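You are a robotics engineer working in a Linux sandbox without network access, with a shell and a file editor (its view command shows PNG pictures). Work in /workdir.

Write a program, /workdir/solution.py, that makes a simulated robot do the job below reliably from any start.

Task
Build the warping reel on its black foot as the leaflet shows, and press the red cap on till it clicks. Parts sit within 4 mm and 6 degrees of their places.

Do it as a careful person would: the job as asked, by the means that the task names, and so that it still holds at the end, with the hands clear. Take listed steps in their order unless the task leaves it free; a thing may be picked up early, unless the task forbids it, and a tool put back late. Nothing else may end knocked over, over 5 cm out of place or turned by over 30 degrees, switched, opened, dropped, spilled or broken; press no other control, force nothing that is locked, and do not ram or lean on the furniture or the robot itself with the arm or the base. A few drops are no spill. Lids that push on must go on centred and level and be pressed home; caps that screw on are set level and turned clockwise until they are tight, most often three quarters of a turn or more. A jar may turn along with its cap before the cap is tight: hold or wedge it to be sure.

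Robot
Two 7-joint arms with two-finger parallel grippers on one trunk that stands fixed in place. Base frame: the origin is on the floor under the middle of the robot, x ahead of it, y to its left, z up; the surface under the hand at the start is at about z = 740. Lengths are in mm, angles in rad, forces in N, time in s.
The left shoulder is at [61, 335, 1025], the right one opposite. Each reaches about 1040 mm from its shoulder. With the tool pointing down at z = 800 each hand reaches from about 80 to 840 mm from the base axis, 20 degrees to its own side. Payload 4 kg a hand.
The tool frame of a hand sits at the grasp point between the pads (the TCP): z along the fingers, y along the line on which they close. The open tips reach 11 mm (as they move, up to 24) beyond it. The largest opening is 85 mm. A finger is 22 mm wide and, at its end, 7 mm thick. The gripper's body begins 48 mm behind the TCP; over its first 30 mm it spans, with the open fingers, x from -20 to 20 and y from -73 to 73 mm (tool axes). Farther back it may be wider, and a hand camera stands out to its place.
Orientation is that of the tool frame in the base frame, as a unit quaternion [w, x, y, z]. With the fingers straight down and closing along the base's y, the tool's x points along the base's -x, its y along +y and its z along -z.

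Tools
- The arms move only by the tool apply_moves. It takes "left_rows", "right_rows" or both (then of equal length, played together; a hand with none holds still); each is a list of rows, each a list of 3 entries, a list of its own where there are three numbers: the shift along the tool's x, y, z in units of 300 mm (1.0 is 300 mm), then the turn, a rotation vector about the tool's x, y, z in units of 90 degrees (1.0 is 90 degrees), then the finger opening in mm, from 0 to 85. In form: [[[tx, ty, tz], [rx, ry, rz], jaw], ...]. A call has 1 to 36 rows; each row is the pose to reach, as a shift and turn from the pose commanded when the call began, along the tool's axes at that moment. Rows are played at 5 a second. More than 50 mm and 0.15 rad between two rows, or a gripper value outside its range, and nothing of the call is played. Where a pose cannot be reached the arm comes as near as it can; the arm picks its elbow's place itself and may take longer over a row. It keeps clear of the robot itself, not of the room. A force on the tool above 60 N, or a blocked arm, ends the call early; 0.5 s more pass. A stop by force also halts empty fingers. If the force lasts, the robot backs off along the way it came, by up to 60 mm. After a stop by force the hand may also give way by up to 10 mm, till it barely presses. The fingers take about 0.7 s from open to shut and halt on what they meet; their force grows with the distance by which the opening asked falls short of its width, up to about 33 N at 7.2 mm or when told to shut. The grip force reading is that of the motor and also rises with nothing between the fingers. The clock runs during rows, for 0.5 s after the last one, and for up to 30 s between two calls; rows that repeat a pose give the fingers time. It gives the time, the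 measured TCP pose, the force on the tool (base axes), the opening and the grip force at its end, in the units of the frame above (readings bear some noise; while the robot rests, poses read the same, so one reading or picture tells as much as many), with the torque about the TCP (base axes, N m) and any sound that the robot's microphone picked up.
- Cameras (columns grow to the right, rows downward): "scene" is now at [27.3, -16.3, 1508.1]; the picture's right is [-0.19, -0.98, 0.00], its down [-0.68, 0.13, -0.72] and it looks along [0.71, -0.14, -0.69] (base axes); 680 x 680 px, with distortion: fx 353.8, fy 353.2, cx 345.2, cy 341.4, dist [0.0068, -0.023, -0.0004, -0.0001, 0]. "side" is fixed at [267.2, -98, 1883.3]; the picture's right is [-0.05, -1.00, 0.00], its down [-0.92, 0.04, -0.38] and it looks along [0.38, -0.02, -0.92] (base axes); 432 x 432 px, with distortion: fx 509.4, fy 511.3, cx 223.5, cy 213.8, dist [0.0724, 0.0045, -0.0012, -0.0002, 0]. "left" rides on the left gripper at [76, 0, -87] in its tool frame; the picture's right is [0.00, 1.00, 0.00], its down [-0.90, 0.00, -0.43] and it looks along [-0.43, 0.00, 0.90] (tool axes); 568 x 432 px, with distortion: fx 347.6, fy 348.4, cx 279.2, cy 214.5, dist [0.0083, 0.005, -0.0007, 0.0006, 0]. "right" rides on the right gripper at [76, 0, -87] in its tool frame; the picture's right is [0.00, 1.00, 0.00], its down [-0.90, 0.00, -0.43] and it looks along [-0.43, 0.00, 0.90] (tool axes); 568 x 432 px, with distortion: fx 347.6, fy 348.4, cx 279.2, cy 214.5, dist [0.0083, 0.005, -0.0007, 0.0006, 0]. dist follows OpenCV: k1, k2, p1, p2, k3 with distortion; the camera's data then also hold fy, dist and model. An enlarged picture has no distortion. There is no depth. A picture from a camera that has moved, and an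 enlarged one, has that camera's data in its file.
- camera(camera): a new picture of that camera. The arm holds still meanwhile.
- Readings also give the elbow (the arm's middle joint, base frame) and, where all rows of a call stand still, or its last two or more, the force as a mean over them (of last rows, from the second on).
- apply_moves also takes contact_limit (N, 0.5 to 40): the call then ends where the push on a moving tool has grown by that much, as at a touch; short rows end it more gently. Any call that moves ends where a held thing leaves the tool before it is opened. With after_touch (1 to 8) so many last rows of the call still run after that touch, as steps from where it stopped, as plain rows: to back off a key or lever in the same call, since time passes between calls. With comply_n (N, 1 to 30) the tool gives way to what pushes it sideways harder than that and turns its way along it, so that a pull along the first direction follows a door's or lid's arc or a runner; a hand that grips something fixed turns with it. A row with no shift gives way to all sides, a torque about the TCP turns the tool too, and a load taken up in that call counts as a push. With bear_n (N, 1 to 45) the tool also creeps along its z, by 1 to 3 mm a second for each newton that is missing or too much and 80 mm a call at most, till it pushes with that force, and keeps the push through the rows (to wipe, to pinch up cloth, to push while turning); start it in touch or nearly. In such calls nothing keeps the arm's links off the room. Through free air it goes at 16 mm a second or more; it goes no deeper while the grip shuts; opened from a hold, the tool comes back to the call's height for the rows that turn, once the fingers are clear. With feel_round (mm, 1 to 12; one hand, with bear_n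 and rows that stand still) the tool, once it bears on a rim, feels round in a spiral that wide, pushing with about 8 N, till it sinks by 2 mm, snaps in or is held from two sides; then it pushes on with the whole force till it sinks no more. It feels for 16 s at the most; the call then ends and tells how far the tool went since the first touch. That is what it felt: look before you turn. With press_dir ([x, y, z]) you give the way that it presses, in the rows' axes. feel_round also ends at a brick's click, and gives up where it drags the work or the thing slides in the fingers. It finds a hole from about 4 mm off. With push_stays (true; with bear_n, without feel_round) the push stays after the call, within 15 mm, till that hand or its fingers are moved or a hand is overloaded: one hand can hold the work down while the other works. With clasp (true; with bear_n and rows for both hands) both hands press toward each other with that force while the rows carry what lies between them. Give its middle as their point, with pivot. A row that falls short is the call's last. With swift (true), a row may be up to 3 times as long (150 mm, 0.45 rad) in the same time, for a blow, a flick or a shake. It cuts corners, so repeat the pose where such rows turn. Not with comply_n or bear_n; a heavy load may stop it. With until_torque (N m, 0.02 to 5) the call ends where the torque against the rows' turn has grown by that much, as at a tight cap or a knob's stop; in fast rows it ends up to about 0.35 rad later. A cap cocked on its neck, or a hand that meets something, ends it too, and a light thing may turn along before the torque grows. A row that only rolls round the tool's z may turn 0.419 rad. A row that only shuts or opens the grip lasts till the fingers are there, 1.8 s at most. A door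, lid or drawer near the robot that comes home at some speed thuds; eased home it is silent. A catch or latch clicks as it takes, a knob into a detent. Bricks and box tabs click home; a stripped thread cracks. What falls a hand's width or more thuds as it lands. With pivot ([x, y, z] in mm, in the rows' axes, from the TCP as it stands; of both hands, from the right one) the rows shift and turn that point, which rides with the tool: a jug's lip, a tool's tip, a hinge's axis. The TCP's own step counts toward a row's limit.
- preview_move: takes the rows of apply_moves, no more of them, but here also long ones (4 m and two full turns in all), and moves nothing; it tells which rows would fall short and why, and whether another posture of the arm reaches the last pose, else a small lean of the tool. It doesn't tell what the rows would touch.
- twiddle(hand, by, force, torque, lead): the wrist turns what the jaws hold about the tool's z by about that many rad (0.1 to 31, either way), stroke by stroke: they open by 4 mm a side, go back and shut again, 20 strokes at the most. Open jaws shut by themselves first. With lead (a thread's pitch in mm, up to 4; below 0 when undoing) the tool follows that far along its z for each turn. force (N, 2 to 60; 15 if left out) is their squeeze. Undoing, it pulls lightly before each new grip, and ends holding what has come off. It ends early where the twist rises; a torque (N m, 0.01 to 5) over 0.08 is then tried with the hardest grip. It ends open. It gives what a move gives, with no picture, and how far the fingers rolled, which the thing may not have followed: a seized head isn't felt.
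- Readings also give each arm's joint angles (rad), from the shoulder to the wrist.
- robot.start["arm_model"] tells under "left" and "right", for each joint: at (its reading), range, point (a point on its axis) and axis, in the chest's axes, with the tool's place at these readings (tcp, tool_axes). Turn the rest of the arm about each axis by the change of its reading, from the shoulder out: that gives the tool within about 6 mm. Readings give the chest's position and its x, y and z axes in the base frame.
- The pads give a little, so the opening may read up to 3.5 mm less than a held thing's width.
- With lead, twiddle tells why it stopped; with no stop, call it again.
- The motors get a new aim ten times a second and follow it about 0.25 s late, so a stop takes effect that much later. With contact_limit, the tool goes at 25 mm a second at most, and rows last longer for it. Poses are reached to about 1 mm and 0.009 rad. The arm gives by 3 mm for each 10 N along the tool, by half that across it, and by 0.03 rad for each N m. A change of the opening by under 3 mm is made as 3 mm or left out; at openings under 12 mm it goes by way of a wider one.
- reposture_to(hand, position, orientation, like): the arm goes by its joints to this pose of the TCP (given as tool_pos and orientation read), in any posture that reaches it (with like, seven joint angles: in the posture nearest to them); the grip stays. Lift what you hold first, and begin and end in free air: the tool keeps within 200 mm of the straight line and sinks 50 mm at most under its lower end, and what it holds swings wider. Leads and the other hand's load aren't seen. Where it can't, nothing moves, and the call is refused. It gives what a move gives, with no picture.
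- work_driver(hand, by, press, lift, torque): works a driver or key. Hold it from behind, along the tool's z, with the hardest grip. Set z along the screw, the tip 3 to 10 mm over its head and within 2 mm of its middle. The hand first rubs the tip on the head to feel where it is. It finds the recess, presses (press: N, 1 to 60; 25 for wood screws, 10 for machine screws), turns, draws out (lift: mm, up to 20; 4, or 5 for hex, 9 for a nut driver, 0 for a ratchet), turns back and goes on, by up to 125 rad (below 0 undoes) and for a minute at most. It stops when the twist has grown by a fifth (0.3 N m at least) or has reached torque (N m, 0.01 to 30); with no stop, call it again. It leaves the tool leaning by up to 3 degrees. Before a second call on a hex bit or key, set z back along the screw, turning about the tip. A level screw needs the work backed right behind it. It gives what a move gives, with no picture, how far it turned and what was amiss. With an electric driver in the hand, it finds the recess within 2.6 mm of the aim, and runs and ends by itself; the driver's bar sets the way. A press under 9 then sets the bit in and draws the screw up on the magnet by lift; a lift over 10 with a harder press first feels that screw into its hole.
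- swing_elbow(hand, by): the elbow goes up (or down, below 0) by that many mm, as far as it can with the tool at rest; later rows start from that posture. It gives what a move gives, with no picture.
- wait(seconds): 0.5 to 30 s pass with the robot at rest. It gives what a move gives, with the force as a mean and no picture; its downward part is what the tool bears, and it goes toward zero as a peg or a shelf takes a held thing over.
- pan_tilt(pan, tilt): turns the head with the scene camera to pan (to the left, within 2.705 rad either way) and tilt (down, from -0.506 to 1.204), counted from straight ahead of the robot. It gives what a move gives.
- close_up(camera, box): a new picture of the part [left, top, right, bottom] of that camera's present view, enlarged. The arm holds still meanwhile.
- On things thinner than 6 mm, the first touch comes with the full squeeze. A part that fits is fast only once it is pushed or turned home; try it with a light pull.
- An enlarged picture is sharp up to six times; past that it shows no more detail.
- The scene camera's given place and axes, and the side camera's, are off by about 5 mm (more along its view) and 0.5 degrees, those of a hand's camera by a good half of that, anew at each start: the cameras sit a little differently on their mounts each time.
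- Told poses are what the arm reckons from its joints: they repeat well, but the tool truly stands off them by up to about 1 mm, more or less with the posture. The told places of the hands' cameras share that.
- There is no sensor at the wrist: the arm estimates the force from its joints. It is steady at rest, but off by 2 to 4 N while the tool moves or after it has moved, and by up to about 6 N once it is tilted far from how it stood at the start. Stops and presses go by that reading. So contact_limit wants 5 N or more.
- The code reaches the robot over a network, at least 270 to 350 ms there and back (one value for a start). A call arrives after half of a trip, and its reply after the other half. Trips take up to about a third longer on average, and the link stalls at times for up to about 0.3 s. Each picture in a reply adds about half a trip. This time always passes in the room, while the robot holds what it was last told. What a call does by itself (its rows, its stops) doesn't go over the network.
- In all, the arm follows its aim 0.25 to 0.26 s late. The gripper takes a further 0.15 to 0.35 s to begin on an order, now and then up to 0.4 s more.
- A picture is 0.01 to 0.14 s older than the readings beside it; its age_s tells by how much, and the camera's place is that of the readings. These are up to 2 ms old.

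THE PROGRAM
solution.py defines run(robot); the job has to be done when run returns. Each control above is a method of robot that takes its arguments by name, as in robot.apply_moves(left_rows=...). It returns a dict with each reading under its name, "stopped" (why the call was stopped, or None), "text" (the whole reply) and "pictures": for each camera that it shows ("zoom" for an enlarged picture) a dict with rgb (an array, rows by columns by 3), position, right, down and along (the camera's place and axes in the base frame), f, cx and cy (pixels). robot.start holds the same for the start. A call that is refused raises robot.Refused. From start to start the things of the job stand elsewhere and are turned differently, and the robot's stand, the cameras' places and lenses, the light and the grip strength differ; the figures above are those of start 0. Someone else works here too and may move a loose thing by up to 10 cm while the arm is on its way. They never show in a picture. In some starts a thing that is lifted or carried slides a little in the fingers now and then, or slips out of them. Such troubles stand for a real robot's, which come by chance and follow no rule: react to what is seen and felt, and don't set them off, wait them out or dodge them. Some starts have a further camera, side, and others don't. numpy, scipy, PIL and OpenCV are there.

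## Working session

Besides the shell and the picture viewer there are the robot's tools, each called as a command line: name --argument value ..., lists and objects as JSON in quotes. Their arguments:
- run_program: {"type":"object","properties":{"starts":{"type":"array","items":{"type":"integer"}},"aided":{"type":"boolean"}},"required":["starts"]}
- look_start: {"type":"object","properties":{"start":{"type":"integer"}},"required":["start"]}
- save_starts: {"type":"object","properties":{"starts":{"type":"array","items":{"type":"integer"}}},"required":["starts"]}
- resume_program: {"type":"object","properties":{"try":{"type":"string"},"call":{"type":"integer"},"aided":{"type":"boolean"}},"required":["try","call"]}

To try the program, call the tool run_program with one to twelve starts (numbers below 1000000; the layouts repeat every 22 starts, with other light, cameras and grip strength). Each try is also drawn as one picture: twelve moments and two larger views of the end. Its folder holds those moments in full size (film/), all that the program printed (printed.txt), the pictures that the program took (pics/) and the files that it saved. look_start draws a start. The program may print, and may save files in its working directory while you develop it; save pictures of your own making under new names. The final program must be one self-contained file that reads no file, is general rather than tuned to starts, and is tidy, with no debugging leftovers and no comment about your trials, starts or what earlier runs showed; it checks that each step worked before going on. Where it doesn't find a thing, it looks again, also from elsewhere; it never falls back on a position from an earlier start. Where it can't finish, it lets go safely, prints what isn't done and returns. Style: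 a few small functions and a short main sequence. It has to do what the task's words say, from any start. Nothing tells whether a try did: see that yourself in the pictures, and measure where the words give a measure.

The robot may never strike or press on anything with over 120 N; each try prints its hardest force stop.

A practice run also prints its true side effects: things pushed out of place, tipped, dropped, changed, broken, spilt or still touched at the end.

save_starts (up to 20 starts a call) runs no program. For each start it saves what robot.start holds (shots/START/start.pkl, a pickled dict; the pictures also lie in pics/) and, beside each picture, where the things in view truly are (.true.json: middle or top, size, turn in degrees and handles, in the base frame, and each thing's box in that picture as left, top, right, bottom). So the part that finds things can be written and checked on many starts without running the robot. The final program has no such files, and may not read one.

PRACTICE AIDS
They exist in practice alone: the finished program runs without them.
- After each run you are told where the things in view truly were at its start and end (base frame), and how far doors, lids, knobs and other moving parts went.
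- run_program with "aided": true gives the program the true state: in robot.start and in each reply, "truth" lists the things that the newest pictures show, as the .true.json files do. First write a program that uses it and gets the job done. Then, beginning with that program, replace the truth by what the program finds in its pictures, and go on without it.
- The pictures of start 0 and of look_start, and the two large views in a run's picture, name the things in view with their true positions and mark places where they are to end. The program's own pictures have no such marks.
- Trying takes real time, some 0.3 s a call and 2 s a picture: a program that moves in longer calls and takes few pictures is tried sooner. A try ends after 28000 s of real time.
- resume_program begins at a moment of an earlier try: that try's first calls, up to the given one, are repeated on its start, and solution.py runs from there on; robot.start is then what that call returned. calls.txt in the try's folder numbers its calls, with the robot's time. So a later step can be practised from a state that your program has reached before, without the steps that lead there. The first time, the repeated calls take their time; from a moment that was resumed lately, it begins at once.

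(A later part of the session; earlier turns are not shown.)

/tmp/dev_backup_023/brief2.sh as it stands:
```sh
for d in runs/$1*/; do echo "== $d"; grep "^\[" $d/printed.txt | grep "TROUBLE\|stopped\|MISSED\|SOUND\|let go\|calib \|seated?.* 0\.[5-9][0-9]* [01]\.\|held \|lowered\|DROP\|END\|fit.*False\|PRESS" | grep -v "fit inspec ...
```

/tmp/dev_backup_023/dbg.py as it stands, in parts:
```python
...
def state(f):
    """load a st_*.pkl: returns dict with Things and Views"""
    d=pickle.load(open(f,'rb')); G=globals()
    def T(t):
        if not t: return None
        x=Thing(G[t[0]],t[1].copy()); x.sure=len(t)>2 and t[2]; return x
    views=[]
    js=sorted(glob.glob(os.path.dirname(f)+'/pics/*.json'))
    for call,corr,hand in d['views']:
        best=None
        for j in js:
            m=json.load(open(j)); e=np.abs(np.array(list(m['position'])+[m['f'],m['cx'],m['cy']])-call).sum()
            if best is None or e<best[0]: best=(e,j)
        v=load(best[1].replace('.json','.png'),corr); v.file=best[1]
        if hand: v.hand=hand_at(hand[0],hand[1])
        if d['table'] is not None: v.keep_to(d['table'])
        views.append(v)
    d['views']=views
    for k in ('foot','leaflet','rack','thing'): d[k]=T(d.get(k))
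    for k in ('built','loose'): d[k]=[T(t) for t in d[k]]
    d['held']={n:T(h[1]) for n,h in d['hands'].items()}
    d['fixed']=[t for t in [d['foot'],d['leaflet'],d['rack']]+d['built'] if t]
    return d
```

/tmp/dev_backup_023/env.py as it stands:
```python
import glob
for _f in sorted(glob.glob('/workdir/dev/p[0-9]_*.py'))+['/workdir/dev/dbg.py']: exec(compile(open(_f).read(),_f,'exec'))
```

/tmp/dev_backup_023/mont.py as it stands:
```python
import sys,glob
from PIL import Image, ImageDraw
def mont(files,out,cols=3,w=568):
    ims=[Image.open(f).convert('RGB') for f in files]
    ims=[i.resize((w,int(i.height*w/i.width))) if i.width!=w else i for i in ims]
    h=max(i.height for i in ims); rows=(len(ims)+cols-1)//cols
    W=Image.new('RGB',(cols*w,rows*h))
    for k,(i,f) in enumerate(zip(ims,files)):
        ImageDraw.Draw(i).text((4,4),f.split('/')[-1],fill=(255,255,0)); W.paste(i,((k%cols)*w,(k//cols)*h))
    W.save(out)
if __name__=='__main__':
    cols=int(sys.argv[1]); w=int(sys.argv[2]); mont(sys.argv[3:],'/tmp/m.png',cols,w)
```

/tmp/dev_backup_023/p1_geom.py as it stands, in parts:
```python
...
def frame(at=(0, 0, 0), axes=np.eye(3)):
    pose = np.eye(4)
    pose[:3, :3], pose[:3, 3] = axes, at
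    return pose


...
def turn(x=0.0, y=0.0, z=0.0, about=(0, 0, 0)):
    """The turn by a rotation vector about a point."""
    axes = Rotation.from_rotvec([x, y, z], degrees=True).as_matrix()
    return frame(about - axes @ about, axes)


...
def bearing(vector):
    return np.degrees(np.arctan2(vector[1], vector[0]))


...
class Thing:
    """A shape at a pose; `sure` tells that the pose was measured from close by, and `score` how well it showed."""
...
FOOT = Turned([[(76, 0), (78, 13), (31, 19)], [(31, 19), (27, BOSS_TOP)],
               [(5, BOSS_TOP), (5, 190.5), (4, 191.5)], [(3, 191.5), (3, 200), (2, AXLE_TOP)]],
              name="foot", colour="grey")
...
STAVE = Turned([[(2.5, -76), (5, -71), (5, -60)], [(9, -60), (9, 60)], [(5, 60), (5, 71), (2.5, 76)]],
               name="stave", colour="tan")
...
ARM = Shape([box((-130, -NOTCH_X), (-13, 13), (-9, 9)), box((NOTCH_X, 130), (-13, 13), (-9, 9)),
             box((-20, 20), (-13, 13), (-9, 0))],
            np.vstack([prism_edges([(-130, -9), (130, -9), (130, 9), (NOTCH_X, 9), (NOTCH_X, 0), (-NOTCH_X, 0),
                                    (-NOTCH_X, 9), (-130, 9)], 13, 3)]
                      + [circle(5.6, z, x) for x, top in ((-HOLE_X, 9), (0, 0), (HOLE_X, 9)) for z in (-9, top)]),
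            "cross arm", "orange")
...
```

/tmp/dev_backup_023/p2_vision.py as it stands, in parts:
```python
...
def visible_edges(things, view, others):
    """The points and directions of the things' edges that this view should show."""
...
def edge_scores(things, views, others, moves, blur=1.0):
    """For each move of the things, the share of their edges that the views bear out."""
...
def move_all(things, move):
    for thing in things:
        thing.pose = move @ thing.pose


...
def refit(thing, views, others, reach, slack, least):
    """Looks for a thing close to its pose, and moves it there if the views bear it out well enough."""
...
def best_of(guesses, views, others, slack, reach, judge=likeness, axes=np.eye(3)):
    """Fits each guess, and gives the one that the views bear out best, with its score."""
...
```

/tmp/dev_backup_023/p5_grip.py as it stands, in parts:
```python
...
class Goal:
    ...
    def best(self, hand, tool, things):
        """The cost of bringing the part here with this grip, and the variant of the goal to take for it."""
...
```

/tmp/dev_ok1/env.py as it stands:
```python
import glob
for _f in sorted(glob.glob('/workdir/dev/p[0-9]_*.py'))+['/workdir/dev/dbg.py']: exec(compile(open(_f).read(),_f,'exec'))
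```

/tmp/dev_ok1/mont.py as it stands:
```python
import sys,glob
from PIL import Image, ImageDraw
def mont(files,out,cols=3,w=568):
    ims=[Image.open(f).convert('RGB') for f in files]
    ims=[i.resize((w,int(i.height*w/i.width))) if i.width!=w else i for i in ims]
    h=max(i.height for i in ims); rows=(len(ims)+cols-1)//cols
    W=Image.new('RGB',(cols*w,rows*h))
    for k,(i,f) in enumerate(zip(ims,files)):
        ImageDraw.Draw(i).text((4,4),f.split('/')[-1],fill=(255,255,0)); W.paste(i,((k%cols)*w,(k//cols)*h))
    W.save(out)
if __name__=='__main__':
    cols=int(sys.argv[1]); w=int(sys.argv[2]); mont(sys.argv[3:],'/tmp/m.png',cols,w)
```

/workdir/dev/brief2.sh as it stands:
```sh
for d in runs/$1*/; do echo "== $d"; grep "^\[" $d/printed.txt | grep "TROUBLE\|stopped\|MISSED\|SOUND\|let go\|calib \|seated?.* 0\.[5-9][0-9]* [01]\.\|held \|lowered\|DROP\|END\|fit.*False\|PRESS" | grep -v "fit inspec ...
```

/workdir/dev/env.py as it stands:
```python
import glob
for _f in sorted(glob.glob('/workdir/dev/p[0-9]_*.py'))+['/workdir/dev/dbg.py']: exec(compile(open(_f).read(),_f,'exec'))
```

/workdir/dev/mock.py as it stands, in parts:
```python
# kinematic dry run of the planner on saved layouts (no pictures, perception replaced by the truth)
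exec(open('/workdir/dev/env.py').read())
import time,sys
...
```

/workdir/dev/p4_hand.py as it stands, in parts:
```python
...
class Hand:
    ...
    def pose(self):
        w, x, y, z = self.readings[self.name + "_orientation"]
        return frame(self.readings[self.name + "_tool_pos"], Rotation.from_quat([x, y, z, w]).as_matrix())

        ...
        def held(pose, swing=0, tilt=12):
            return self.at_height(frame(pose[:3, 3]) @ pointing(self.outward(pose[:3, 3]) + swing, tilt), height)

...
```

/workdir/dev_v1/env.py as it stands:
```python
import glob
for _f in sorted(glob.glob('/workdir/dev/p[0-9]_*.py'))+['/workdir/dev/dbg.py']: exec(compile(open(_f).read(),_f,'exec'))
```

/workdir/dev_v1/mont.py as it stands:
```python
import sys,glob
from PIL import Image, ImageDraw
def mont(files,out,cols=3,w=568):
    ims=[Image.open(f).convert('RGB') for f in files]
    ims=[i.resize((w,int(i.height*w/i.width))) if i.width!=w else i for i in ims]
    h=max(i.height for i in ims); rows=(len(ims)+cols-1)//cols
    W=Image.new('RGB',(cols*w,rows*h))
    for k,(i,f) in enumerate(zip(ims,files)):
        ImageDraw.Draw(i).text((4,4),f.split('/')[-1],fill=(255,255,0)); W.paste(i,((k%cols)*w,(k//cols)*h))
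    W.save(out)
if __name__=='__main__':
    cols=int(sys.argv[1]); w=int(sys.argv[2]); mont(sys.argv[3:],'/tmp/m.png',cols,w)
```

View /tmp/m.png

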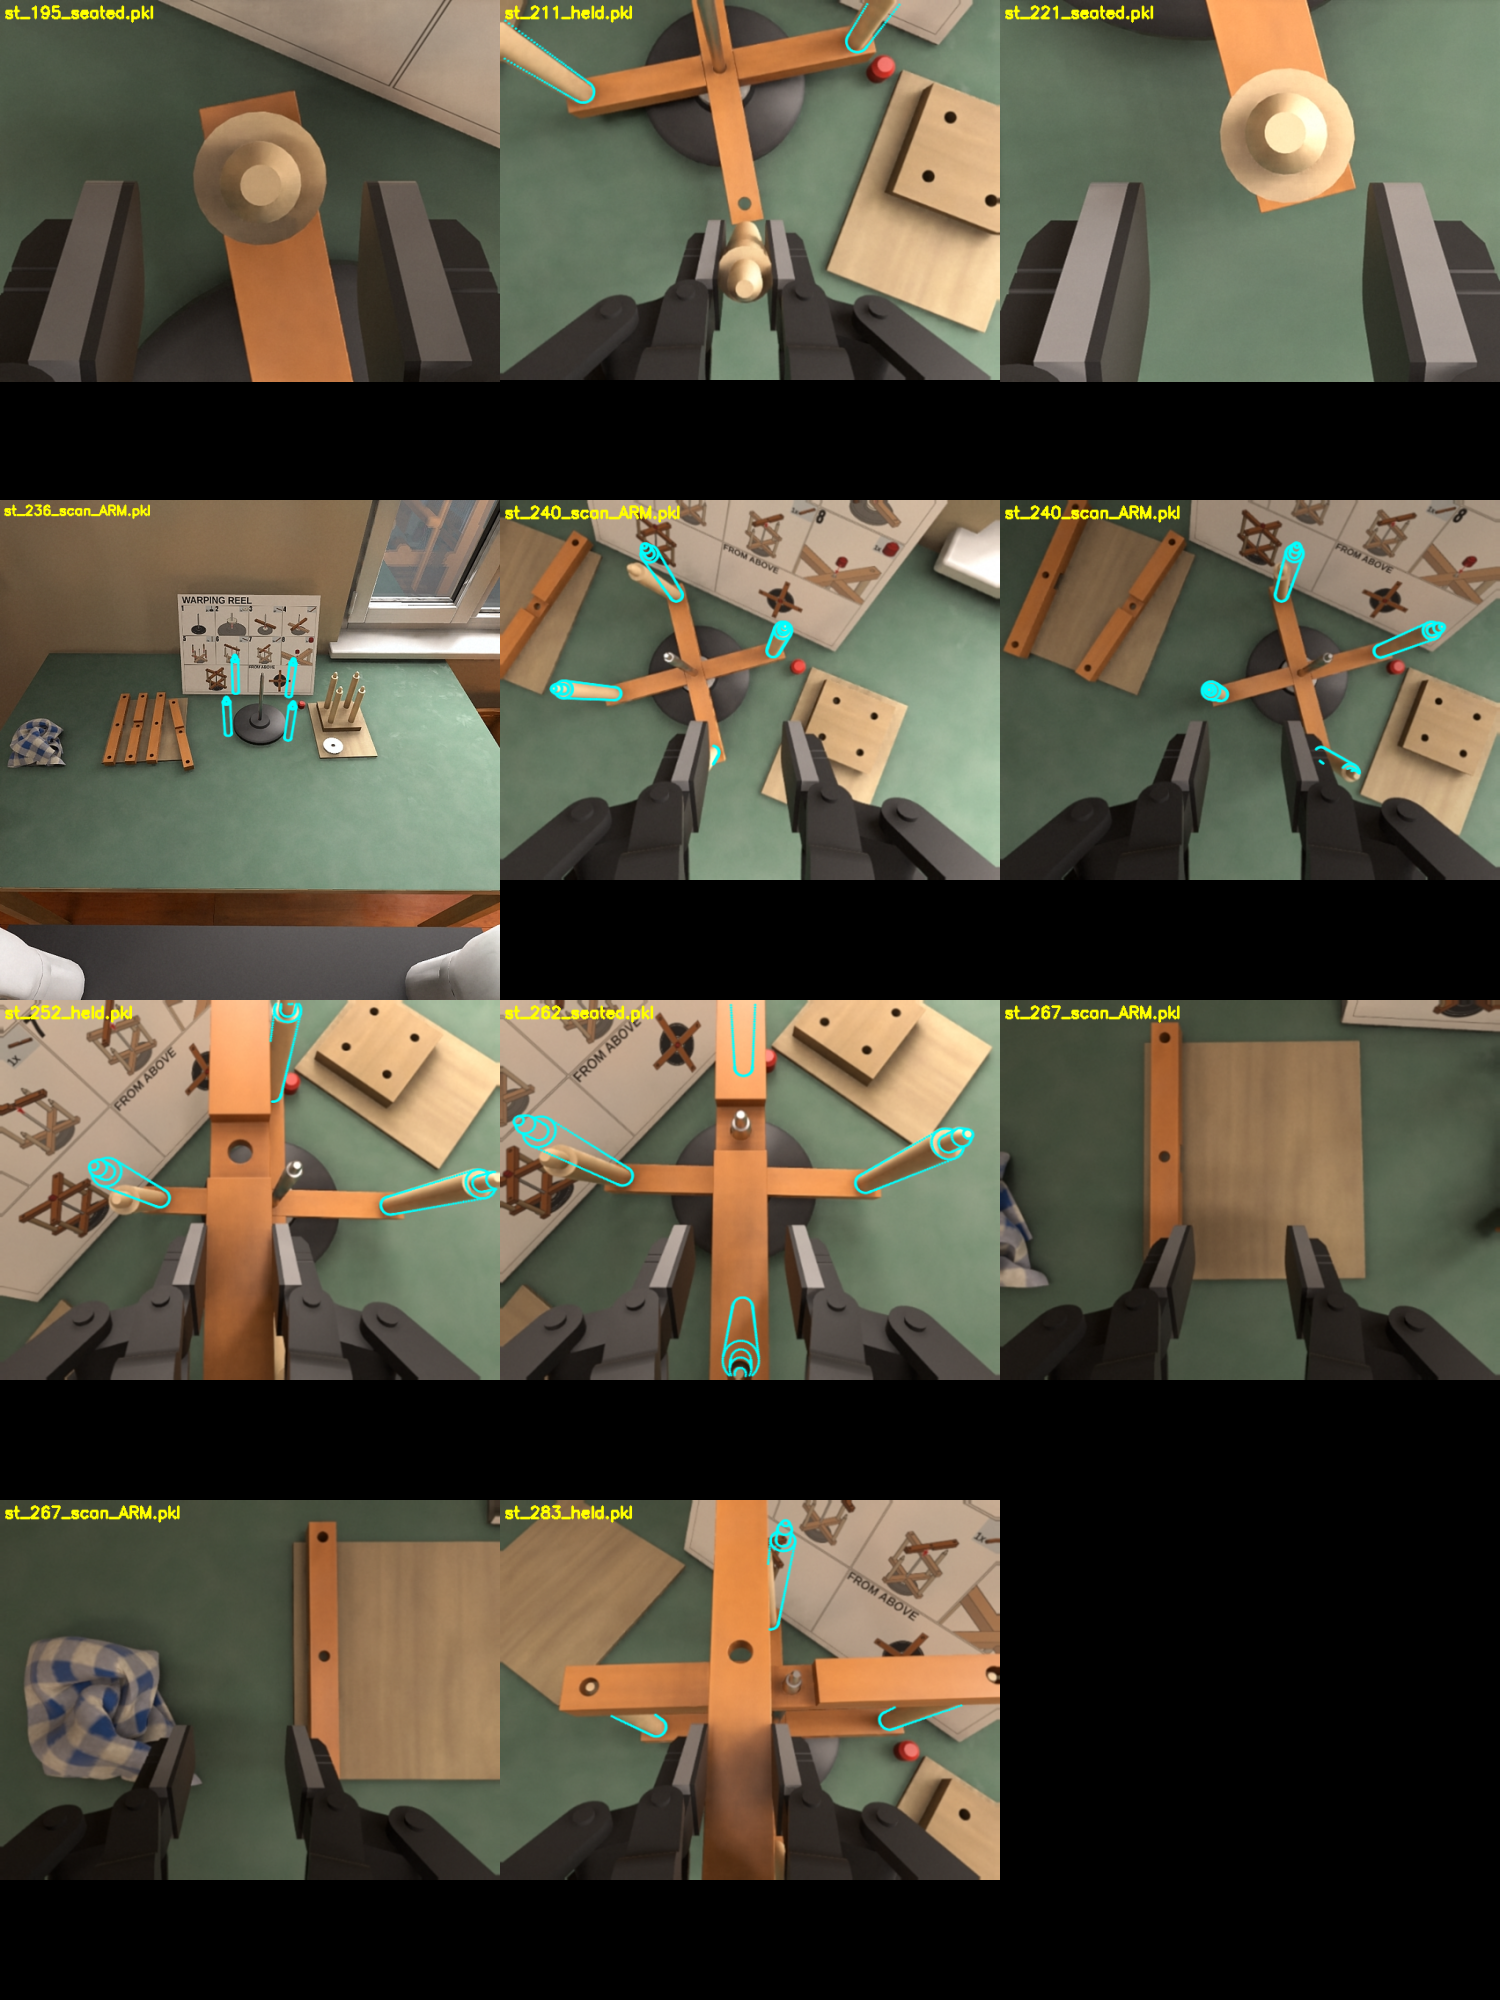

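```bash
cd /workdir; grep "^\[" runs/024_start19/printed.txt | sed -n '/#221\]/,/#252\]/p' | cut -c1-200 | grep -v "CPU"; sed -n '226,238p' runs/024_start19/calls.txt | cut -c1-400; for s in 14 24 17; do echo; grep "^\[" runs/024_start$s/printed.txt | grep -v CPU | grep -B7 -A16 "slipped\|in the way" | cut -c1-170; done
```

```text
[490s #221]    seated? stave [597.8, -111.0, 853.2] yaw 29.9 lean [0.6, 2.6] 0.75 0.9
[492s #222] SAVED 7 built
[492s #222] TAKE cross arm [667.0, 315.6, 755.2] yaw 3.4 lean [0.2, -1.1] at [614.1, 312.1, 773.5] head 3 tilt 35
[502s #225]    fit take cross arm [666.8, 315.8, 755.3] yaw 3.4 lean [0.3, -1.0] True 0.85
[513s #232] took left 25.9 at [614.2, 311.8, 819.2] head 4 tilt 35 [0.321, 0.658, 0.33, 2.087, 0.433, -0.195, -0.625]
[513s #233]    stopped: stopped in row 17 (left hand): the held thing left the tool; the commanded pose is now the measured one
[513s #233]    SOUND 'heard' thud ['heard: thud']
[518s #233] TROUBLE the cross arm slipped out of the fingers
[520s #234] SAVED 7 built
[524s #236]    fit follow_foot foot [685.9, -42.0, 740.0] yaw 0.0 lean [-0.0, -0.0] True 0.65
[524s #236]    seated? cross arm [682.3, -41.7, 798.4] yaw -41.3 lean [0.8, -0.9] 0.46 0.89
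[524s #236] scan 1 cross arm 
[524s #236]       cross arm [666.1, 369.5, 755.0] yaw 3.2 lean [-0.0, 0.0] DOWN False 0.85
[524s #236]       cross arm [678.9, 231.8, 755.0] yaw -7.8 lean [0.0, -0.0] False 0.8
[524s #236] scan 1 bearing ring 
[524s #236] scan 1 cap 
[524s #236]       cap [759.2, -174.0, 751.0] yaw 0.0 lean [0.0, 0.0] False 0.82
[524s #236] scan 1 stave 
[524s #236]       rack [670.5, -278.8, 740.0] yaw 2.3 lean [0.0, -0.0] False 0.84
[537s #240]    fit inspect rack [671.2, -280.9, 740.0] yaw 2.6 lean [0.0, 0.0] True 0.76
[537s #240]    seated? cross arm [685.1, -42.7, 936.2] yaw -48.1 lean [-0.5, 1.5] 0.44 0.5
[537s #240] scan 2 cross arm sure
[537s #240]       cross arm [662.5, 369.8, 755.0] yaw 3.6 lean [-0.5, 1.2] DOWN False 0.85
[537s #240]       cross arm [676.2, 232.4, 754.2] yaw -7.6 lean [-0.1, -0.7] True 0.77
[537s #240] TAKE cross arm [676.2, 232.4, 754.2] yaw -7.6 lean [-0.1, -0.7] at [623.7, 239.2, 772.5] head -8 tilt 35
[554s #244]    fit take cross arm [677.5, 234.3, 754.5] yaw -7.6 lean [0.0, -0.6] True 0.84
[564s #249] took left 25.9 at [624.4, 240.4, 817.7] head -8 tilt 35 [0.344, 0.672, 0.241, 2.037, 0.562, -0.192, -0.648]
[571s #252] held cross arm [709.7, -22.7, 965.2] yaw -49.7 lean [0.1, -0.4] moved [ 0.9 -0.1  0.6] [ 0.5  0.4 -0.1] 0.85
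226 503.3 s apply_moves
227 505.4 s apply_moves
228 506.5 s apply_moves
229 507.8 s apply_moves
230 509.8 s apply_moves
231 511.6 s apply_moves
232 513.4 s apply_moves
233 518.5 s apply_moves
234 519.8 s wait
235 524.3 s apply_moves
236 524.7 s close_up
237 535.0 s apply_moves
238 535.3 s camera

[230s #83] over: off [  0.3  -0.3 176.3]
[246s #88] lowered: True off [ 0.4 -0.3 -0.3] [1.1, 2.3, 3.6]
[249s #91]    seated? cross arm [692.0, -118.3, 783.7] yaw -79.9 lean [-0.1, -0.2] 0.81 1.0
[251s #92] SAVED 2 built
[251s #92] TAKE cross arm [714.3, 163.0, 755.9] yaw 0.5 lean [-0.0, -0.1] DOWN at [661.3, 162.5, 774.2] head 1 tilt 35
[259s #94]    fit take cross arm [714.0, 162.5, 755.7] yaw 0.5 lean [-0.1, -0.1] DOWN True 0.91
[270s #102]    stopped: stopped in row 5 (left hand): the held thing left the tool; the commanded pose is now the measured one
[272s #102] TROUBLE the cross arm slipped out of the fingers
[272s #102] took left 0.0 at [660.7, 161.4, 818.9] head 1 tilt 35 [0.595, 0.754, 0.325, 1.834, 1.196, 0.024, -1.625]
[278s #104]    fit follow_foot foot [691.6, -119.0, 740.0] yaw -0.0 lean [0.0, -0.0] True 0.65
[278s #104]    seated? cross arm [688.4, -119.1, 800.3] yaw -73.8 lean [-0.3, -0.0] DOWN 0.43 0.81
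[278s #104] scan 1 cross arm 
[278s #104]       cross arm [714.9, 268.5, 755.0] yaw 0.4 lean [-0.0, -0.0] DOWN False 0.83
[278s #104]       cross arm [713.4, 159.2, 755.0] yaw 1.1 lean [-0.0, -0.0] DOWN False 0.82
[278s #104]       cross arm [715.0, 213.1, 755.0] yaw 0.4 lean [0.0, 0.0] False 0.77
[278s #104] scan 1 bearing ring 
[278s #104] scan 1 cap 
[278s #104] scan 1 stave 
[278s #104]       stave [708.3, -384.5, 823.0] yaw 0.3 lean [-0.9, 0.3] False 0.6
[278s #104]       stave [707.8, -325.3, 823.4] yaw 0.3 lean [-0.7, -0.1] False 0.6
[278s #104]       stave [766.0, -384.7, 823.0] yaw 0.3 lean [-0.9, 0.1] False 0.55
[278s #104]       stave [765.3, -325.6, 823.1] yaw 0.3 lean [-0.8, 0.1] False 0.55
[278s #104]       rack [698.3, -355.7, 740.0] yaw 0.3 lean [0.0, -0.0] False 0.79
[291s #108]    fit inspect rack [699.3, -361.9, 740.0] yaw -0.1 lean [-0.0, -0.0] True 0.81

[193s #69]       cross arm [710.7, 110.9, 754.6] yaw -3.7 lean [0.3, 0.4] DOWN True 0.88
[193s #69]       cross arm [700.1, 39.2, 754.6] yaw -5.8 lean [-0.3, -0.0] True 0.83
[193s #69]       cross arm [714.3, 166.8, 754.5] yaw -3.6 lean [-0.3, -0.9] True 0.82
[193s #69]       cross arm [717.2, 222.4, 755.2] yaw -3.7 lean [0.4, 1.0] DOWN False 0.81
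[193s #69] TAKE cross arm [700.1, 39.2, 754.6] yaw -5.8 lean [-0.3, -0.0] at [647.3, 44.6, 772.6] head -6 tilt 35
[204s #71]    fit take cross arm [699.5, 39.3, 754.6] yaw -5.8 lean [-0.3, 0.0] True 0.85
[214s #78]    stopped: stopped in row 5 (left hand): the held thing left the tool; the commanded pose is now the measured one
[216s #78] TROUBLE the cross arm slipped out of the fingers
[216s #78] took left 0.0 at [646.8, 44.2, 817.5] head -6 tilt 35 [0.803, 0.81, 0.356, 1.712, 0.353, 0.112, -0.857]
[216s #79]    stopped: stopped in row 1 (left hand): the held thing left the tool; the commanded pose is now the measured one
[217s #79] TROUBLE the left hand was held up on its way
[226s #82]    fit follow_foot foot [650.7, -175.6, 740.0] yaw 0.0 lean [0.0, 0.0] True 0.67
[226s #82]    seated? cross arm [654.2, -179.7, 802.5] yaw -5.2 lean [-0.7, -0.1] 0.29 0.0
[226s #82] scan 1 cross arm 
[226s #82]       cross arm [709.5, 109.0, 755.0] yaw -3.4 lean [-0.0, 0.0] DOWN False 0.85
[226s #82]       cross arm [715.9, 219.3, 755.0] yaw -3.6 lean [-0.0, -0.0] DOWN False 0.84
[226s #82]       cross arm [696.0, 43.2, 755.0] yaw -5.5 lean [0.0, -0.0] False 0.81
[226s #82]       cross arm [712.3, 164.1, 755.0] yaw -3.5 lean [0.0, 0.0] False 0.78
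[226s #82] scan 1 bearing ring 
[226s #82] scan 1 cap 
[226s #82]       cap [599.9, -400.5, 751.0] yaw 0.0 lean [0.0, 0.0] False 0.61
[226s #82] scan 1 stave 
[226s #82]       stave [705.4, -433.8, 824.4] yaw -11.7 lean [0.5, 0.2] False 0.67
[226s #82]       stave [761.9, -445.5, 824.2] yaw -11.7 lean [0.4, 0.2] False 0.65

[192s #60]       cross arm [646.9, 143.5, 754.5] yaw 1.0 lean [-0.1, -0.4] DOWN True 0.89
[192s #60]       cross arm [602.8, 192.9, 754.7] yaw -0.8 lean [0.2, -0.3] True 0.85
[192s #60]       cross arm [645.2, 256.0, 754.5] yaw 1.0 lean [-0.2, 0.8] DOWN False 0.82
[192s #60]       cross arm [594.6, 94.6, 754.6] yaw -2.8 lean [0.1, -0.1] True 0.81
[192s #60] TAKE cross arm [594.6, 94.6, 754.6] yaw -2.8 lean [0.1, -0.1] at [541.7, 97.2, 772.9] head -3 tilt 35
[201s #62]    fit take cross arm [594.8, 94.6, 754.7] yaw -2.8 lean [0.1, -0.1] True 0.85
[207s #67]    stopped: stopped in row 5 (left hand): the force on the tool changed by as much as was asked; the commanded pose now li
[210s #68] TROUBLE something is in the way of the fingers at the cross arm
[210s #68] took left 39.5 at [541.4, 97.6, 811.1] head -3 tilt 35 [1.042, 0.726, 0.586, 2.103, 0.279, -0.117, -0.918]
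[220s #71]    fit follow_foot foot [683.1, -85.4, 740.0] yaw 0.0 lean [0.0, -0.0] True 0.73
[220s #71] scan 1 cross arm 
[220s #71]       cross arm [649.9, 141.9, 755.0] yaw 0.8 lean [-0.0, -0.0] DOWN False 0.87
[220s #71]       cross arm [649.2, 252.5, 755.0] yaw 0.7 lean [-0.0, 0.0] DOWN False 0.85
[220s #71]       cross arm [598.2, 93.8, 755.0] yaw -3.0 lean [0.0, -0.0] False 0.81
[220s #71]       cross arm [607.6, 190.5, 755.0] yaw -1.1 lean [0.0, 0.0] False 0.79
[220s #71] scan 1 bearing ring 
[220s #71] scan 1 cap 
[220s #71]       cap [653.1, -261.6, 751.0] yaw 0.0 lean [0.0, 0.0] False 0.84
[220s #71] scan 1 stave 
[220s #71]       stave [639.2, -350.1, 823.2] yaw -3.6 lean [-0.7, 0.5] False 0.65
[220s #71]       stave [696.9, -353.9, 822.9] yaw -3.6 lean [-1.1, 0.3] False 0.61
[220s #71]       stave [635.9, -409.0, 823.0] yaw -3.6 lean [-0.7, 0.7] False 0.61
[220s #71]       stave [693.3, -413.1, 822.7] yaw -3.6 lean [-0.9, 0.8] False 0.59
[220s #71]       rack [628.2, -379.4, 740.0] yaw -3.6 lean [0.0, -0.0] False 0.78
```

```bash
cd /workdir; ls runs/024_start19/pics | grep png | tr '\n' ' '; cat runs/024_start19/pics/$(ls runs/024_start19/pics | grep json | tail -1); grep -c "camera\|close_up" runs/024_start19/calls.txt; bash dev/brief2.sh 024_start14 | sed -n '/built\|cross arm/,$p' | tail -42; grep "^\[" runs/024_start32/printed.txt | sed -n '/SAVED 9/,/#283/p' | cut -c1-160
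```

```text
000_left.png 000_right.png 000_scene.png 000_side.png 008_scene.png 009_zoom.png 012_left.png 015_left.png 018_left.png 021_left.png 028_right.png 030_right.png 033_right.png 036_right.png 040_zoom.png 044_zoom.png 047_zoom.png 049_zoom.png 064_right.png 065_zoom.png 081_zoom.png 087_left.png 089_left.png 092_left.png 101_left.png 102_zoom.png 119_left.png 122_left.png 134_left.png 135_zoom.png 154_left.png 160_right.png 163_right.png 165_zoom.png 175_right.png 176_zoom.png 186_zoom.png 190_zoom.png 198_right.png 199_zoom.png 209_zoom.png 213_zoom.png 220_right.png 221_zoom.png 232_zoom.png 235_zoom.png 248_right.png 249_zoom.png 260_zoom.png 264_left.png 276_zoom.png 279_right.png 281_right.png 285_left.png 293_left.png 294_zoom.png 304_left.png 308_left.png 310_left.png 312_left.png 326_left.png 327_zoom.png 341_left.png 342_zoom.png 358_left.png 359_zoom.png 372_left.png 379_zoom.png 381_zoom.png 383_zoom.png 392_right.png 393_zoom.png {"position": [649.1, -61.7, 1099.0], "right": [0.471, -0.8821, -0.0078], "down": [-0.845, -0.4486, -0.2912], "along": [0.2533, 0.1437, -0.9566], "f": 1040.0, "cx": 284.8, "cy": 43.8, "age_s": 0.027}68
[374s #136] lowered: True off [ 0.3 -0.1  0.2] [-0.9, 1.6, 3.2]
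[378s #139]    seated? cross arm [692.0, -117.3, 784.2] lean [0.0, -0.1] DOWN 0.81 1.0
[417s #158] held stave [690.6, -235.0, 883.6] lean [-0.2, 0.3] moved [0.  0.1 0.9] [-0.3  0.  -0. ] 0.74
[431s #165] lowered: True off [ 0.4 -0.1 -0.9] [0.4, 0.7, 1.9]
[434s #168]    seated? stave [710.9, -231.5, 852.5] lean [0.4, -0.0] 0.74 0.71
[469s #184] held stave [652.1, -11.9, 879.4] lean [-0.4, 0.5] moved [ 0.6 -0.3 -3.2] [-0.3 -0.2  0. ] 0.71
[483s #191] lowered: True off [-0.1  0.3 -1.3] [-0.1, -0.4, 0.7]
[487s #194]    seated? stave [671.4, -3.8, 853.2] lean [0.4, 0.2] 0.76 0.8
[514s #207] held stave [785.1, -105.8, 884.0] lean [-0.1, 0.2] moved [ 0.2 -0.1  0.5] [-0.2 -0.1 -0. ] 0.74
[528s #214] lowered: True off [-0.2  0.1 -1.2] [0.2, 0.5, 0.7]
[531s #217]    seated? stave [804.6, -97.2, 853.0] lean [-0.0, 0.2] 0.75 1.0
[556s #228] held stave [557.6, -149.2, 882.9] lean [-0.4, 0.0] moved [0.9 0.2 0.2] [-0.2 -0.2 -0. ] 0.67
[570s #235] lowered: True off [ 0.4  0.  -1.3] [0.6, 0.9, 1.8]
[574s #238]    seated? stave [577.9, -134.6, 853.3] lean [0.4, 0.2] 0.73 0.68
[610s #253] held cross arm [721.2, -113.9, 963.2] lean [-0.0, -0.4] moved [-0.1 -0.2 -0.1] [0.  0.  0.2] 0.87
[620s #260]    stopped: row 16 (left hand) force
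[624s #260]    held at [ 691.8 -118.7  937.4] [1.1, 2.2, 2.9]
[624s #260] lowered: False off [ 0.2 -0.2 16.4] [1.1, 2.2, 2.9]
[626s #261] TROUBLE the cross arm doesn't go home
[628s #264] held cross arm [721.6, -113.2, 964.8] lean [-0.1, -0.5] moved [ 0.   0.3 -0.1] [0.2 0.  0. ] 0.86
[633s #267]    stopped: row 20 (left hand) force
[638s #267]    held at [ 692.2 -118.1  927.5] [-0.2, 2.5, 3.2]
[638s #268]    stopped: row 5 (left hand) force
[640s #268]    held at [ 692.  -118.1  927.3] [-0.1, 2.5, 3.5]
[640s #269]    stopped: row 4 (left hand) force
[642s #269]    held at [ 692.2 -118.1  927.3] [0.8, 3.1, 3.4]
[642s #269] lowered: False off [0.5 0.2 6.3] [0.8, 3.1, 3.4]
[644s #270] TROUBLE the cross arm doesn't go home
[646s #273] held cross arm [721.0, -113.8, 966.5] lean [-0.4, 2.4] moved [ 0.3 -0.   2. ] [-2.6 -0.4 -0. ] 0.86
[661s #280] lowered: True off [-0.1 -0.2  0. ] [0.6, 1.5, 5.5]
[665s #283]    seated? cross arm [692.2, -117.7, 921.3] lean [-0.1, -0.2] 0.85 1.0
[695s #297] held cross arm [696.6, -148.2, 961.6] lean [0.6, 0.2] DOWN moved [ 0.6  0.6 -1.4] [ 0.  -0.5 -0.4] 0.9
[714s #304]    PRESS {'contact_limit': 16} [ 638.9 -125.6  954.6] [ 639.5 -125.4  955. ] [0.5, 0.1, -0.6] None
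[722s #305]    PRESS {'contact_limit': 16} [ 638.9 -125.6  946.3] [ 639.8 -125.5  946.3] [0.7, 1.0, 0.8] None
[724s #306] lowered: True off [ 0.5 -0.2 -0.2] [1.1, 1.0, 2.1]
[727s #309]    seated? cross arm [692.3, -117.9, 921.5] lean [0.6, -0.2] DOWN 0.85 1.0
[776s #331] held cap [668.5, -124.0, 965.8] lean [-0.5, 0.1] moved [-0.   0.4 -0.2] [-0.1 -0.2  0. ] 0.72
[789s #338] lowered: True off [0.6 0.6 2.4] [-0.8, 0.3, 6.0]
[789s #339]    SOUND 'heard' snap ['heard: snap']
[792s #339]    PRESS {'bear_n': 14} [ 685.2 -119.6  958.2] [ 685.2 -119.4  961.1] [-3.6, 0.0, 13.8] None
[794s #340]    PRESS {'bear_n': 2} [ 685.2 -119.4  961.1] [ 685.3 -119.4  961.1] [1.3, 3.5, 2.0] None
[806s #345] END wall 1220 cpu 85
[653s #268] SAVED 9 built
[665s #273]    fit inspect rack [621.3, -438.2, 740.0] yaw 10.8 lean [-0.0, -0.0] True 0.66
[665s #273] scan 2 cap sure
[665s #273]       cap [601.1, -465.8, 757.0] yaw -0.0 lean [-0.5, -0.3] True 0.61
[665s #273]    CPU plan 1.9
[665s #273]    CPU plan 10.2
[665s #273]    CPU plan 10.2
[665s #273] TROUBLE there is no cap that can be taken
[697s #276]    fit follow_foot foot [598.3, -146.8, 740.0] yaw 0.0 lean [-0.0, -0.0] True 0.68
[697s #276] scan 1 cross arm 
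[697s #276] scan 1 bearing ring 
[697s #276] scan 1 cap 
[697s #276]       cap [607.3, -466.6, 751.0] yaw 0.0 lean [0.0, 0.0] False 0.85
[697s #276] scan 1 stave 
[697s #276]       rack [624.6, -437.0, 740.0] yaw 11.2 lean [0.0, -0.0] False 0.82
[706s #280]    fit inspect rack [621.6, -439.0, 740.0] yaw 10.8 lean [-0.0, -0.0] True 0.64
[706s #280] scan 2 cap sure
[706s #280]       cap [600.9, -465.9, 757.2] yaw 0.0 lean [-0.4, -0.3] True 0.64
[706s #280]    CPU plan 1.9
[706s #280]    CPU plan 8.7
[706s #280]    CPU plan 8.7
[706s #280] TROUBLE there is no cap that can be taken
[735s #283]    fit follow_foot foot [598.4, -146.8, 740.0] yaw 0.0 lean [-0.0, 0.0] True 0.7
```

```bash
cd /workdir; python3 - <<'E'
s=open('/workdir/dev/dbg.py').read()
s=s.replace("if best is None or e<best[0]: best=(e,j)","e=e+1e-6*abs(int(os.path.basename(j)[:3])-1.15*int(os.path.basename(f)[3:6]))\n            if best is None or e<best[0]: best=(e,j)")
open('/workdir/dev/dbg.py','w').write(s)
E
grep "^\[" runs/024_start14/printed.txt | sed -n '/#253\]/,/#283\]/p' | cut -c1-170 | grep -v CPU; cd runs/024_start14; python3 ../../dev/mont.py 1 1136 ov_253_seat.jpg ov_264_seat.jpg ov_273_seat.jpg
```

```text
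[610s #253] held cross arm [721.2, -113.9, 963.2] yaw -79.4 lean [-0.0, -0.4] moved [-0.1 -0.2 -0.1] [0.  0.  0.2] 0.87
[610s #253]    fit follow_foot foot [691.7, -118.3, 740.0] yaw -0.0 lean [-0.0, -0.0] True 0.78
[610s #253]    fit measure_seat x [691.7, -118.4, 740.1] yaw -0.0 lean [0.0, -0.0] True 0.67
[610s #253] seat [ 691.7 -118.4  921. ] at [711.7, -61.5, 981.6] head -79 tilt 34 [0.096, 1.096, -0.962, 0.686, 0.389, 1.169, 0.826]
[620s #259] over: off [-0.3 -0.1 37.9]
[620s #260]    stopped: stopped in row 16 (left hand): the force on the tool changed by as much as was asked; the commanded pose now l
[624s #260]    held at [ 691.8 -118.7  937.4] [1.1, 2.2, 2.9]
[624s #260] lowered: False off [ 0.2 -0.2 16.4] [1.1, 2.2, 2.9]
[626s #261] TROUBLE the cross arm doesn't go home
[628s #264] held cross arm [721.6, -113.2, 964.8] yaw -81.2 lean [-0.1, -0.5] moved [ 0.   0.3 -0.1] [0.2 0.  0. ] 0.86
[628s #264]    fit follow_foot foot [691.7, -118.0, 740.0] yaw -0.0 lean [-0.0, -0.0] True 0.78
[628s #264]    fit measure_seat x [691.7, -118.3, 740.0] yaw -0.0 lean [-0.0, -0.0] True 0.66
[628s #264] seat [ 691.7 -118.3  921. ] at [713.8, -60.8, 983.2] head -81 tilt 35 [0.105, 1.114, -0.979, 0.635, 0.394, 1.213, 0.869]
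[633s #266] over: off [-0.1  0.1 38.2]
[633s #267]    stopped: stopped in row 20 (left hand): the force on the tool changed by as much as was asked; the commanded pose now l
[638s #267]    held at [ 692.2 -118.1  927.5] [-0.2, 2.5, 3.2]
[638s #268]    stopped: stopped in row 5 (left hand): the force on the tool changed by as much as was asked; the commanded pose now li
[640s #268]    held at [ 692.  -118.1  927.3] [-0.1, 2.5, 3.5]
[640s #269]    stopped: stopped in row 4 (left hand): the force on the tool changed by as much as was asked; the commanded pose now li
[642s #269]    held at [ 692.2 -118.1  927.3] [0.8, 3.1, 3.4]
[642s #269] lowered: False off [0.5 0.2 6.3] [0.8, 3.1, 3.4]
[644s #270] TROUBLE the cross arm doesn't go home
[646s #273] held cross arm [721.0, -113.8, 966.5] yaw -81.6 lean [-0.4, 2.4] moved [ 0.3 -0.   2. ] [-2.6 -0.4 -0. ] 0.86
[646s #273]    fit follow_foot foot [691.8, -118.5, 740.0] yaw -0.0 lean [-0.0, -0.0] True 0.77
[646s #273]    fit measure_seat x [691.7, -118.6, 740.0] yaw -0.0 lean [-0.0, -0.0] True 0.66
[646s #273] seat [ 691.7 -118.6  921. ] at [713.2, -61.2, 982.7] head -82 tilt 35 [0.105, 1.11, -0.958, 0.639, 0.365, 1.208, 0.885]
[656s #279] over: off [ 0.5 -0.3 38.4]
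[661s #280] lowered: True off [-0.1 -0.2  0. ] [0.6, 1.5, 5.5]
[665s #283]    seated? cross arm [692.2, -117.7, 921.3] yaw -80.3 lean [-0.1, -0.2] 0.85 1.0
```

View /tmp/m.png

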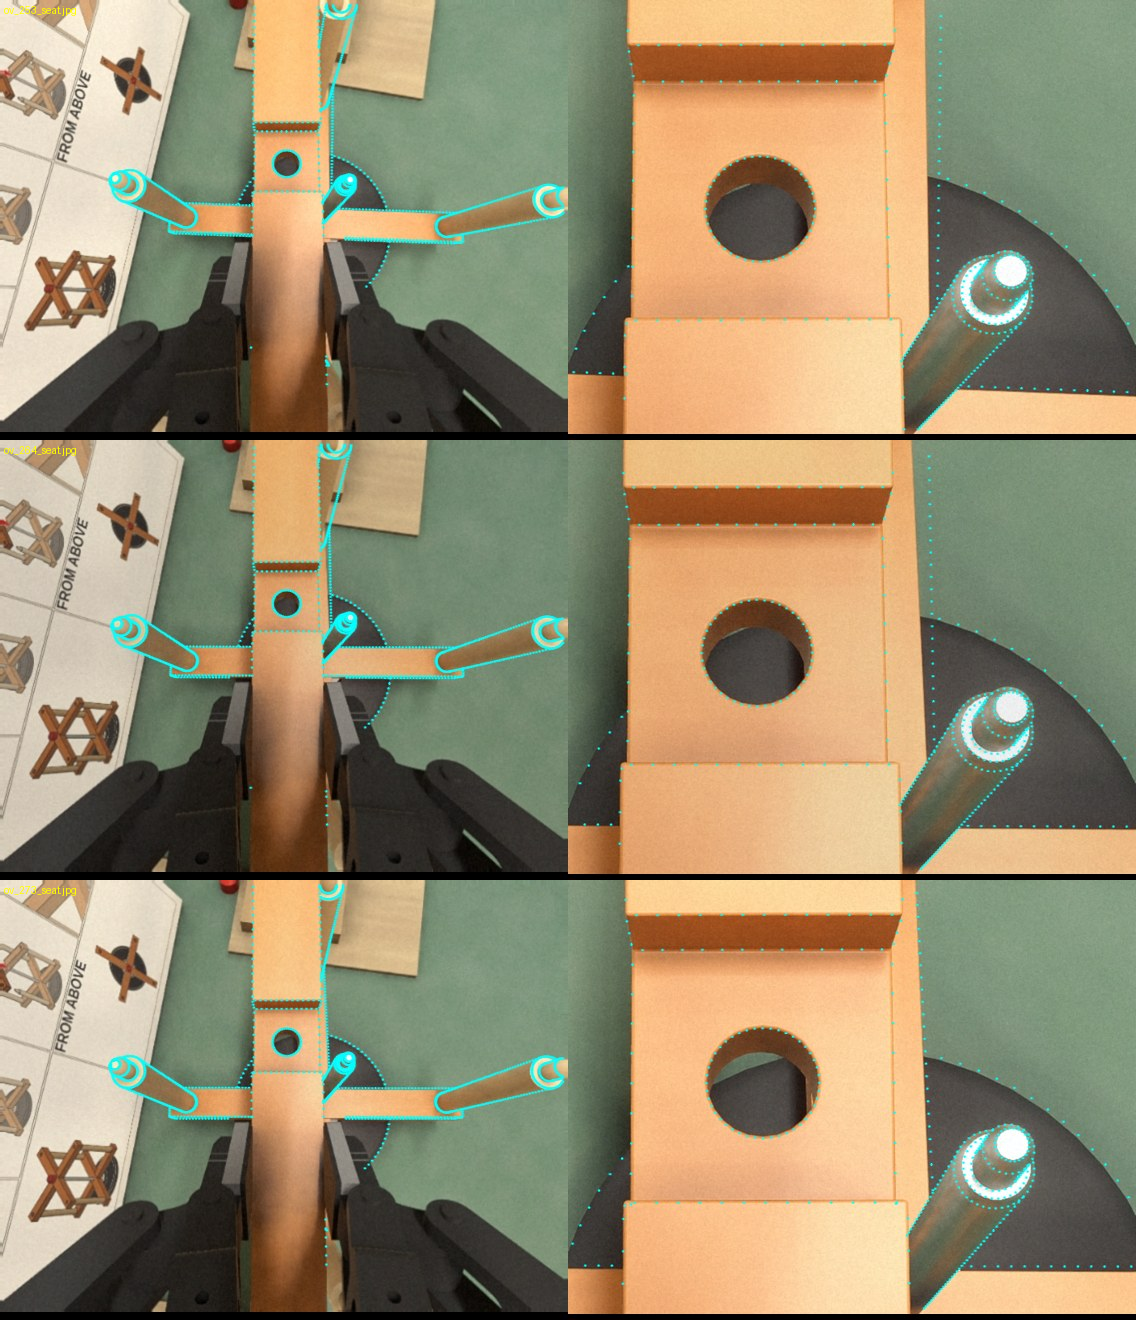

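```bash
cd /workdir; cat > /tmp/t3.py <<'E'
exec(open('/workdir/dev/env.py').read())
import sys
for f in ['runs/024_start14/st_253_held.pkl','runs/024_start14/st_264_held.pkl','runs/024_start14/st_273_held.pkl','runs/024_start14/st_297_held.pkl','runs/024_start19/st_252_held.pkl']:
    s=state(f); held=[h for h in s['held'].values() if h]; arms=[t for t in s['built'] if t.shape is ARM]; st=[t for t in s['built'] if t.shape is STAVE]
    # refit the held arm and the foot as the program does
    held[0].pose=best_of([Thing(ARM,held[0].pose)],s['views'],[],(2,2,2,0,3,2),6,axes=held[0].pose[:3,:3])[0].pose
    ft=Thing(FOOT,s['foot'].pose); refit(ft,s['views'][:1],held+s['built'],12,(3,3,0,0,0,0),0.42); move_all([s['foot']]+s['built'],frame((ft.at-s['foot'].at)*(1,1,0)))
    print(f,[round(bearing(a.pose[:3,0]),1) for a in arms])
    for side in (0,1):
        g=arms[side::2]+st[2*side:2*side+2]; rest=[p for p in [s['foot']]+s['built'] if p not in g]
        angs=np.arange(-5,5.1,0.5); mv=[turn(z=a,about=g[0].at) for a in angs]
        for nm,vs in (('v0',s['views'][:1]),('v1',s['views'][1:])):
            sc=edge_scores(g,vs,held+rest,mv,1.0); print('  side',side,nm,len(visible_edges(g,vs[0],held+rest)[0]),'best',round(bearing(g[0].pose[:3,0])+angs[sc.argmax()],1),(sc*100).round().astype(int).tolist())
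E
python3 /tmp/t3.py
```

```text
runs/024_start14/st_253_held.pkl [np.float64(-79.9), np.float64(9.9)]
  side 0 v0 160 best -79.4 [14, 14, 17, 20, 23, 26, 38, 45, 50, 58, 74, 78, 69, 54, 49, 46, 39, 29, 23, 22, 24]
  side 0 v1 25 best -79.4 [5, 6, 7, 6, 4, 3, 5, 5, 4, 8, 20, 52, 49, 28, 17, 9, 6, 2, 3, 5, 10]
  side 1 v0 752 best 8.4 [20, 24, 30, 34, 40, 53, 69, 73, 64, 49, 39, 32, 26, 20, 17, 17, 16, 16, 13, 14, 16]
  side 1 v1 17 best 7.4 [6, 9, 14, 22, 30, 31, 28, 20, 11, 9, 3, 3, 3, 2, 4, 2, 4, 1, 1, 1, 1]
runs/024_start14/st_264_held.pkl [np.float64(-81.5), np.float64(8.4)]
  side 0 v0 162 best -79.5 [16, 13, 12, 15, 16, 15, 16, 22, 28, 37, 44, 49, 55, 66, 69, 62, 50, 43, 40, 35, 27]
  side 0 v1 25 best -79.5 [6, 8, 6, 7, 6, 7, 6, 4, 5, 6, 3, 4, 5, 20, 53, 49, 28, 16, 9, 5, 9]
  side 1 v0 754 best 8.4 [16, 17, 18, 21, 25, 30, 35, 42, 53, 69, 73, 64, 50, 40, 33, 28, 20, 17, 16, 15, 15]
  side 1 v1 16 best 7.9 [2, 2, 2, 3, 6, 10, 16, 29, 31, 33, 31, 18, 7, 5, 3, 1, 2, 4, 2, 2, 2]
runs/024_start14/st_273_held.pkl [np.float64(-81.7), np.float64(8.3)]
  side 0 v0 157 best -80.2 [18, 14, 12, 14, 15, 17, 21, 24, 34, 41, 49, 53, 63, 69, 67, 53, 44, 43, 39, 30, 24]
  side 0 v1 24 best -79.7 [6, 5, 5, 8, 4, 5, 6, 4, 5, 2, 2, 3, 5, 32, 51, 37, 23, 16, 14, 6, 7]
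  side 1 v0 745 best 7.8 [18, 18, 20, 22, 27, 31, 35, 44, 58, 70, 69, 56, 44, 35, 29, 22, 17, 15, 16, 15, 14]
  side 1 v1 17 best 6.3 [4, 6, 8, 10, 16, 25, 31, 30, 24, 10, 10, 8, 6, 1, 2, 2, 3, 2, 4, 5, 2]
runs/024_start14/st_297_held.pkl [np.float64(-80.0), np.float64(8.1), np.float64(-80.3)]
  side 0 v0 637 best -80.0 [38, 39, 42, 44, 45, 46, 49, 57, 62, 69, 71, 66, 57, 49, 43, 39, 35, 33, 32, 31, 29]
  side 0 v1 117 best -79.5 [42, 44, 46, 47, 50, 53, 56, 57, 56, 53, 54, 58, 57, 54, 53, 51, 50, 50, 48, 45, 43]
  side 1 v0 232 best 8.1 [26, 25, 25, 29, 34, 39, 42, 47, 62, 74, 76, 71, 55, 43, 40, 38, 33, 30, 28, 27, 25]
  side 1 v1 26 best 8.1 [12, 14, 15, 14, 14, 15, 17, 15, 16, 21, 50, 46, 23, 18, 16, 17, 17, 16, 18, 15, 17]
runs/024_start19/st_252_held.pkl [np.float64(-49.8), np.float64(38.5)]
  side 0 v0 209 best -49.8 [15, 16, 15, 16, 22, 33, 39, 44, 51, 63, 68, 62, 47, 45, 43, 37, 33, 31, 30, 30, 30]
  side 0 v1 23 best -49.8 [6, 5, 3, 4, 5, 3, 3, 3, 7, 33, 48, 34, 10, 6, 7, 6, 6, 5, 5, 7, 7]
  side 1 v0 795 best 39.0 [20, 22, 22, 26, 29, 32, 34, 36, 39, 46, 51, 51, 45, 40, 37, 34, 29, 25, 26, 27, 28]
  side 1 v1 12 best 38.0 [1, 3, 5, 6, 9, 13, 16, 23, 27, 27, 25, 14, 7, 5, 4, 3, 3, 3, 3, 4, 2]
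```

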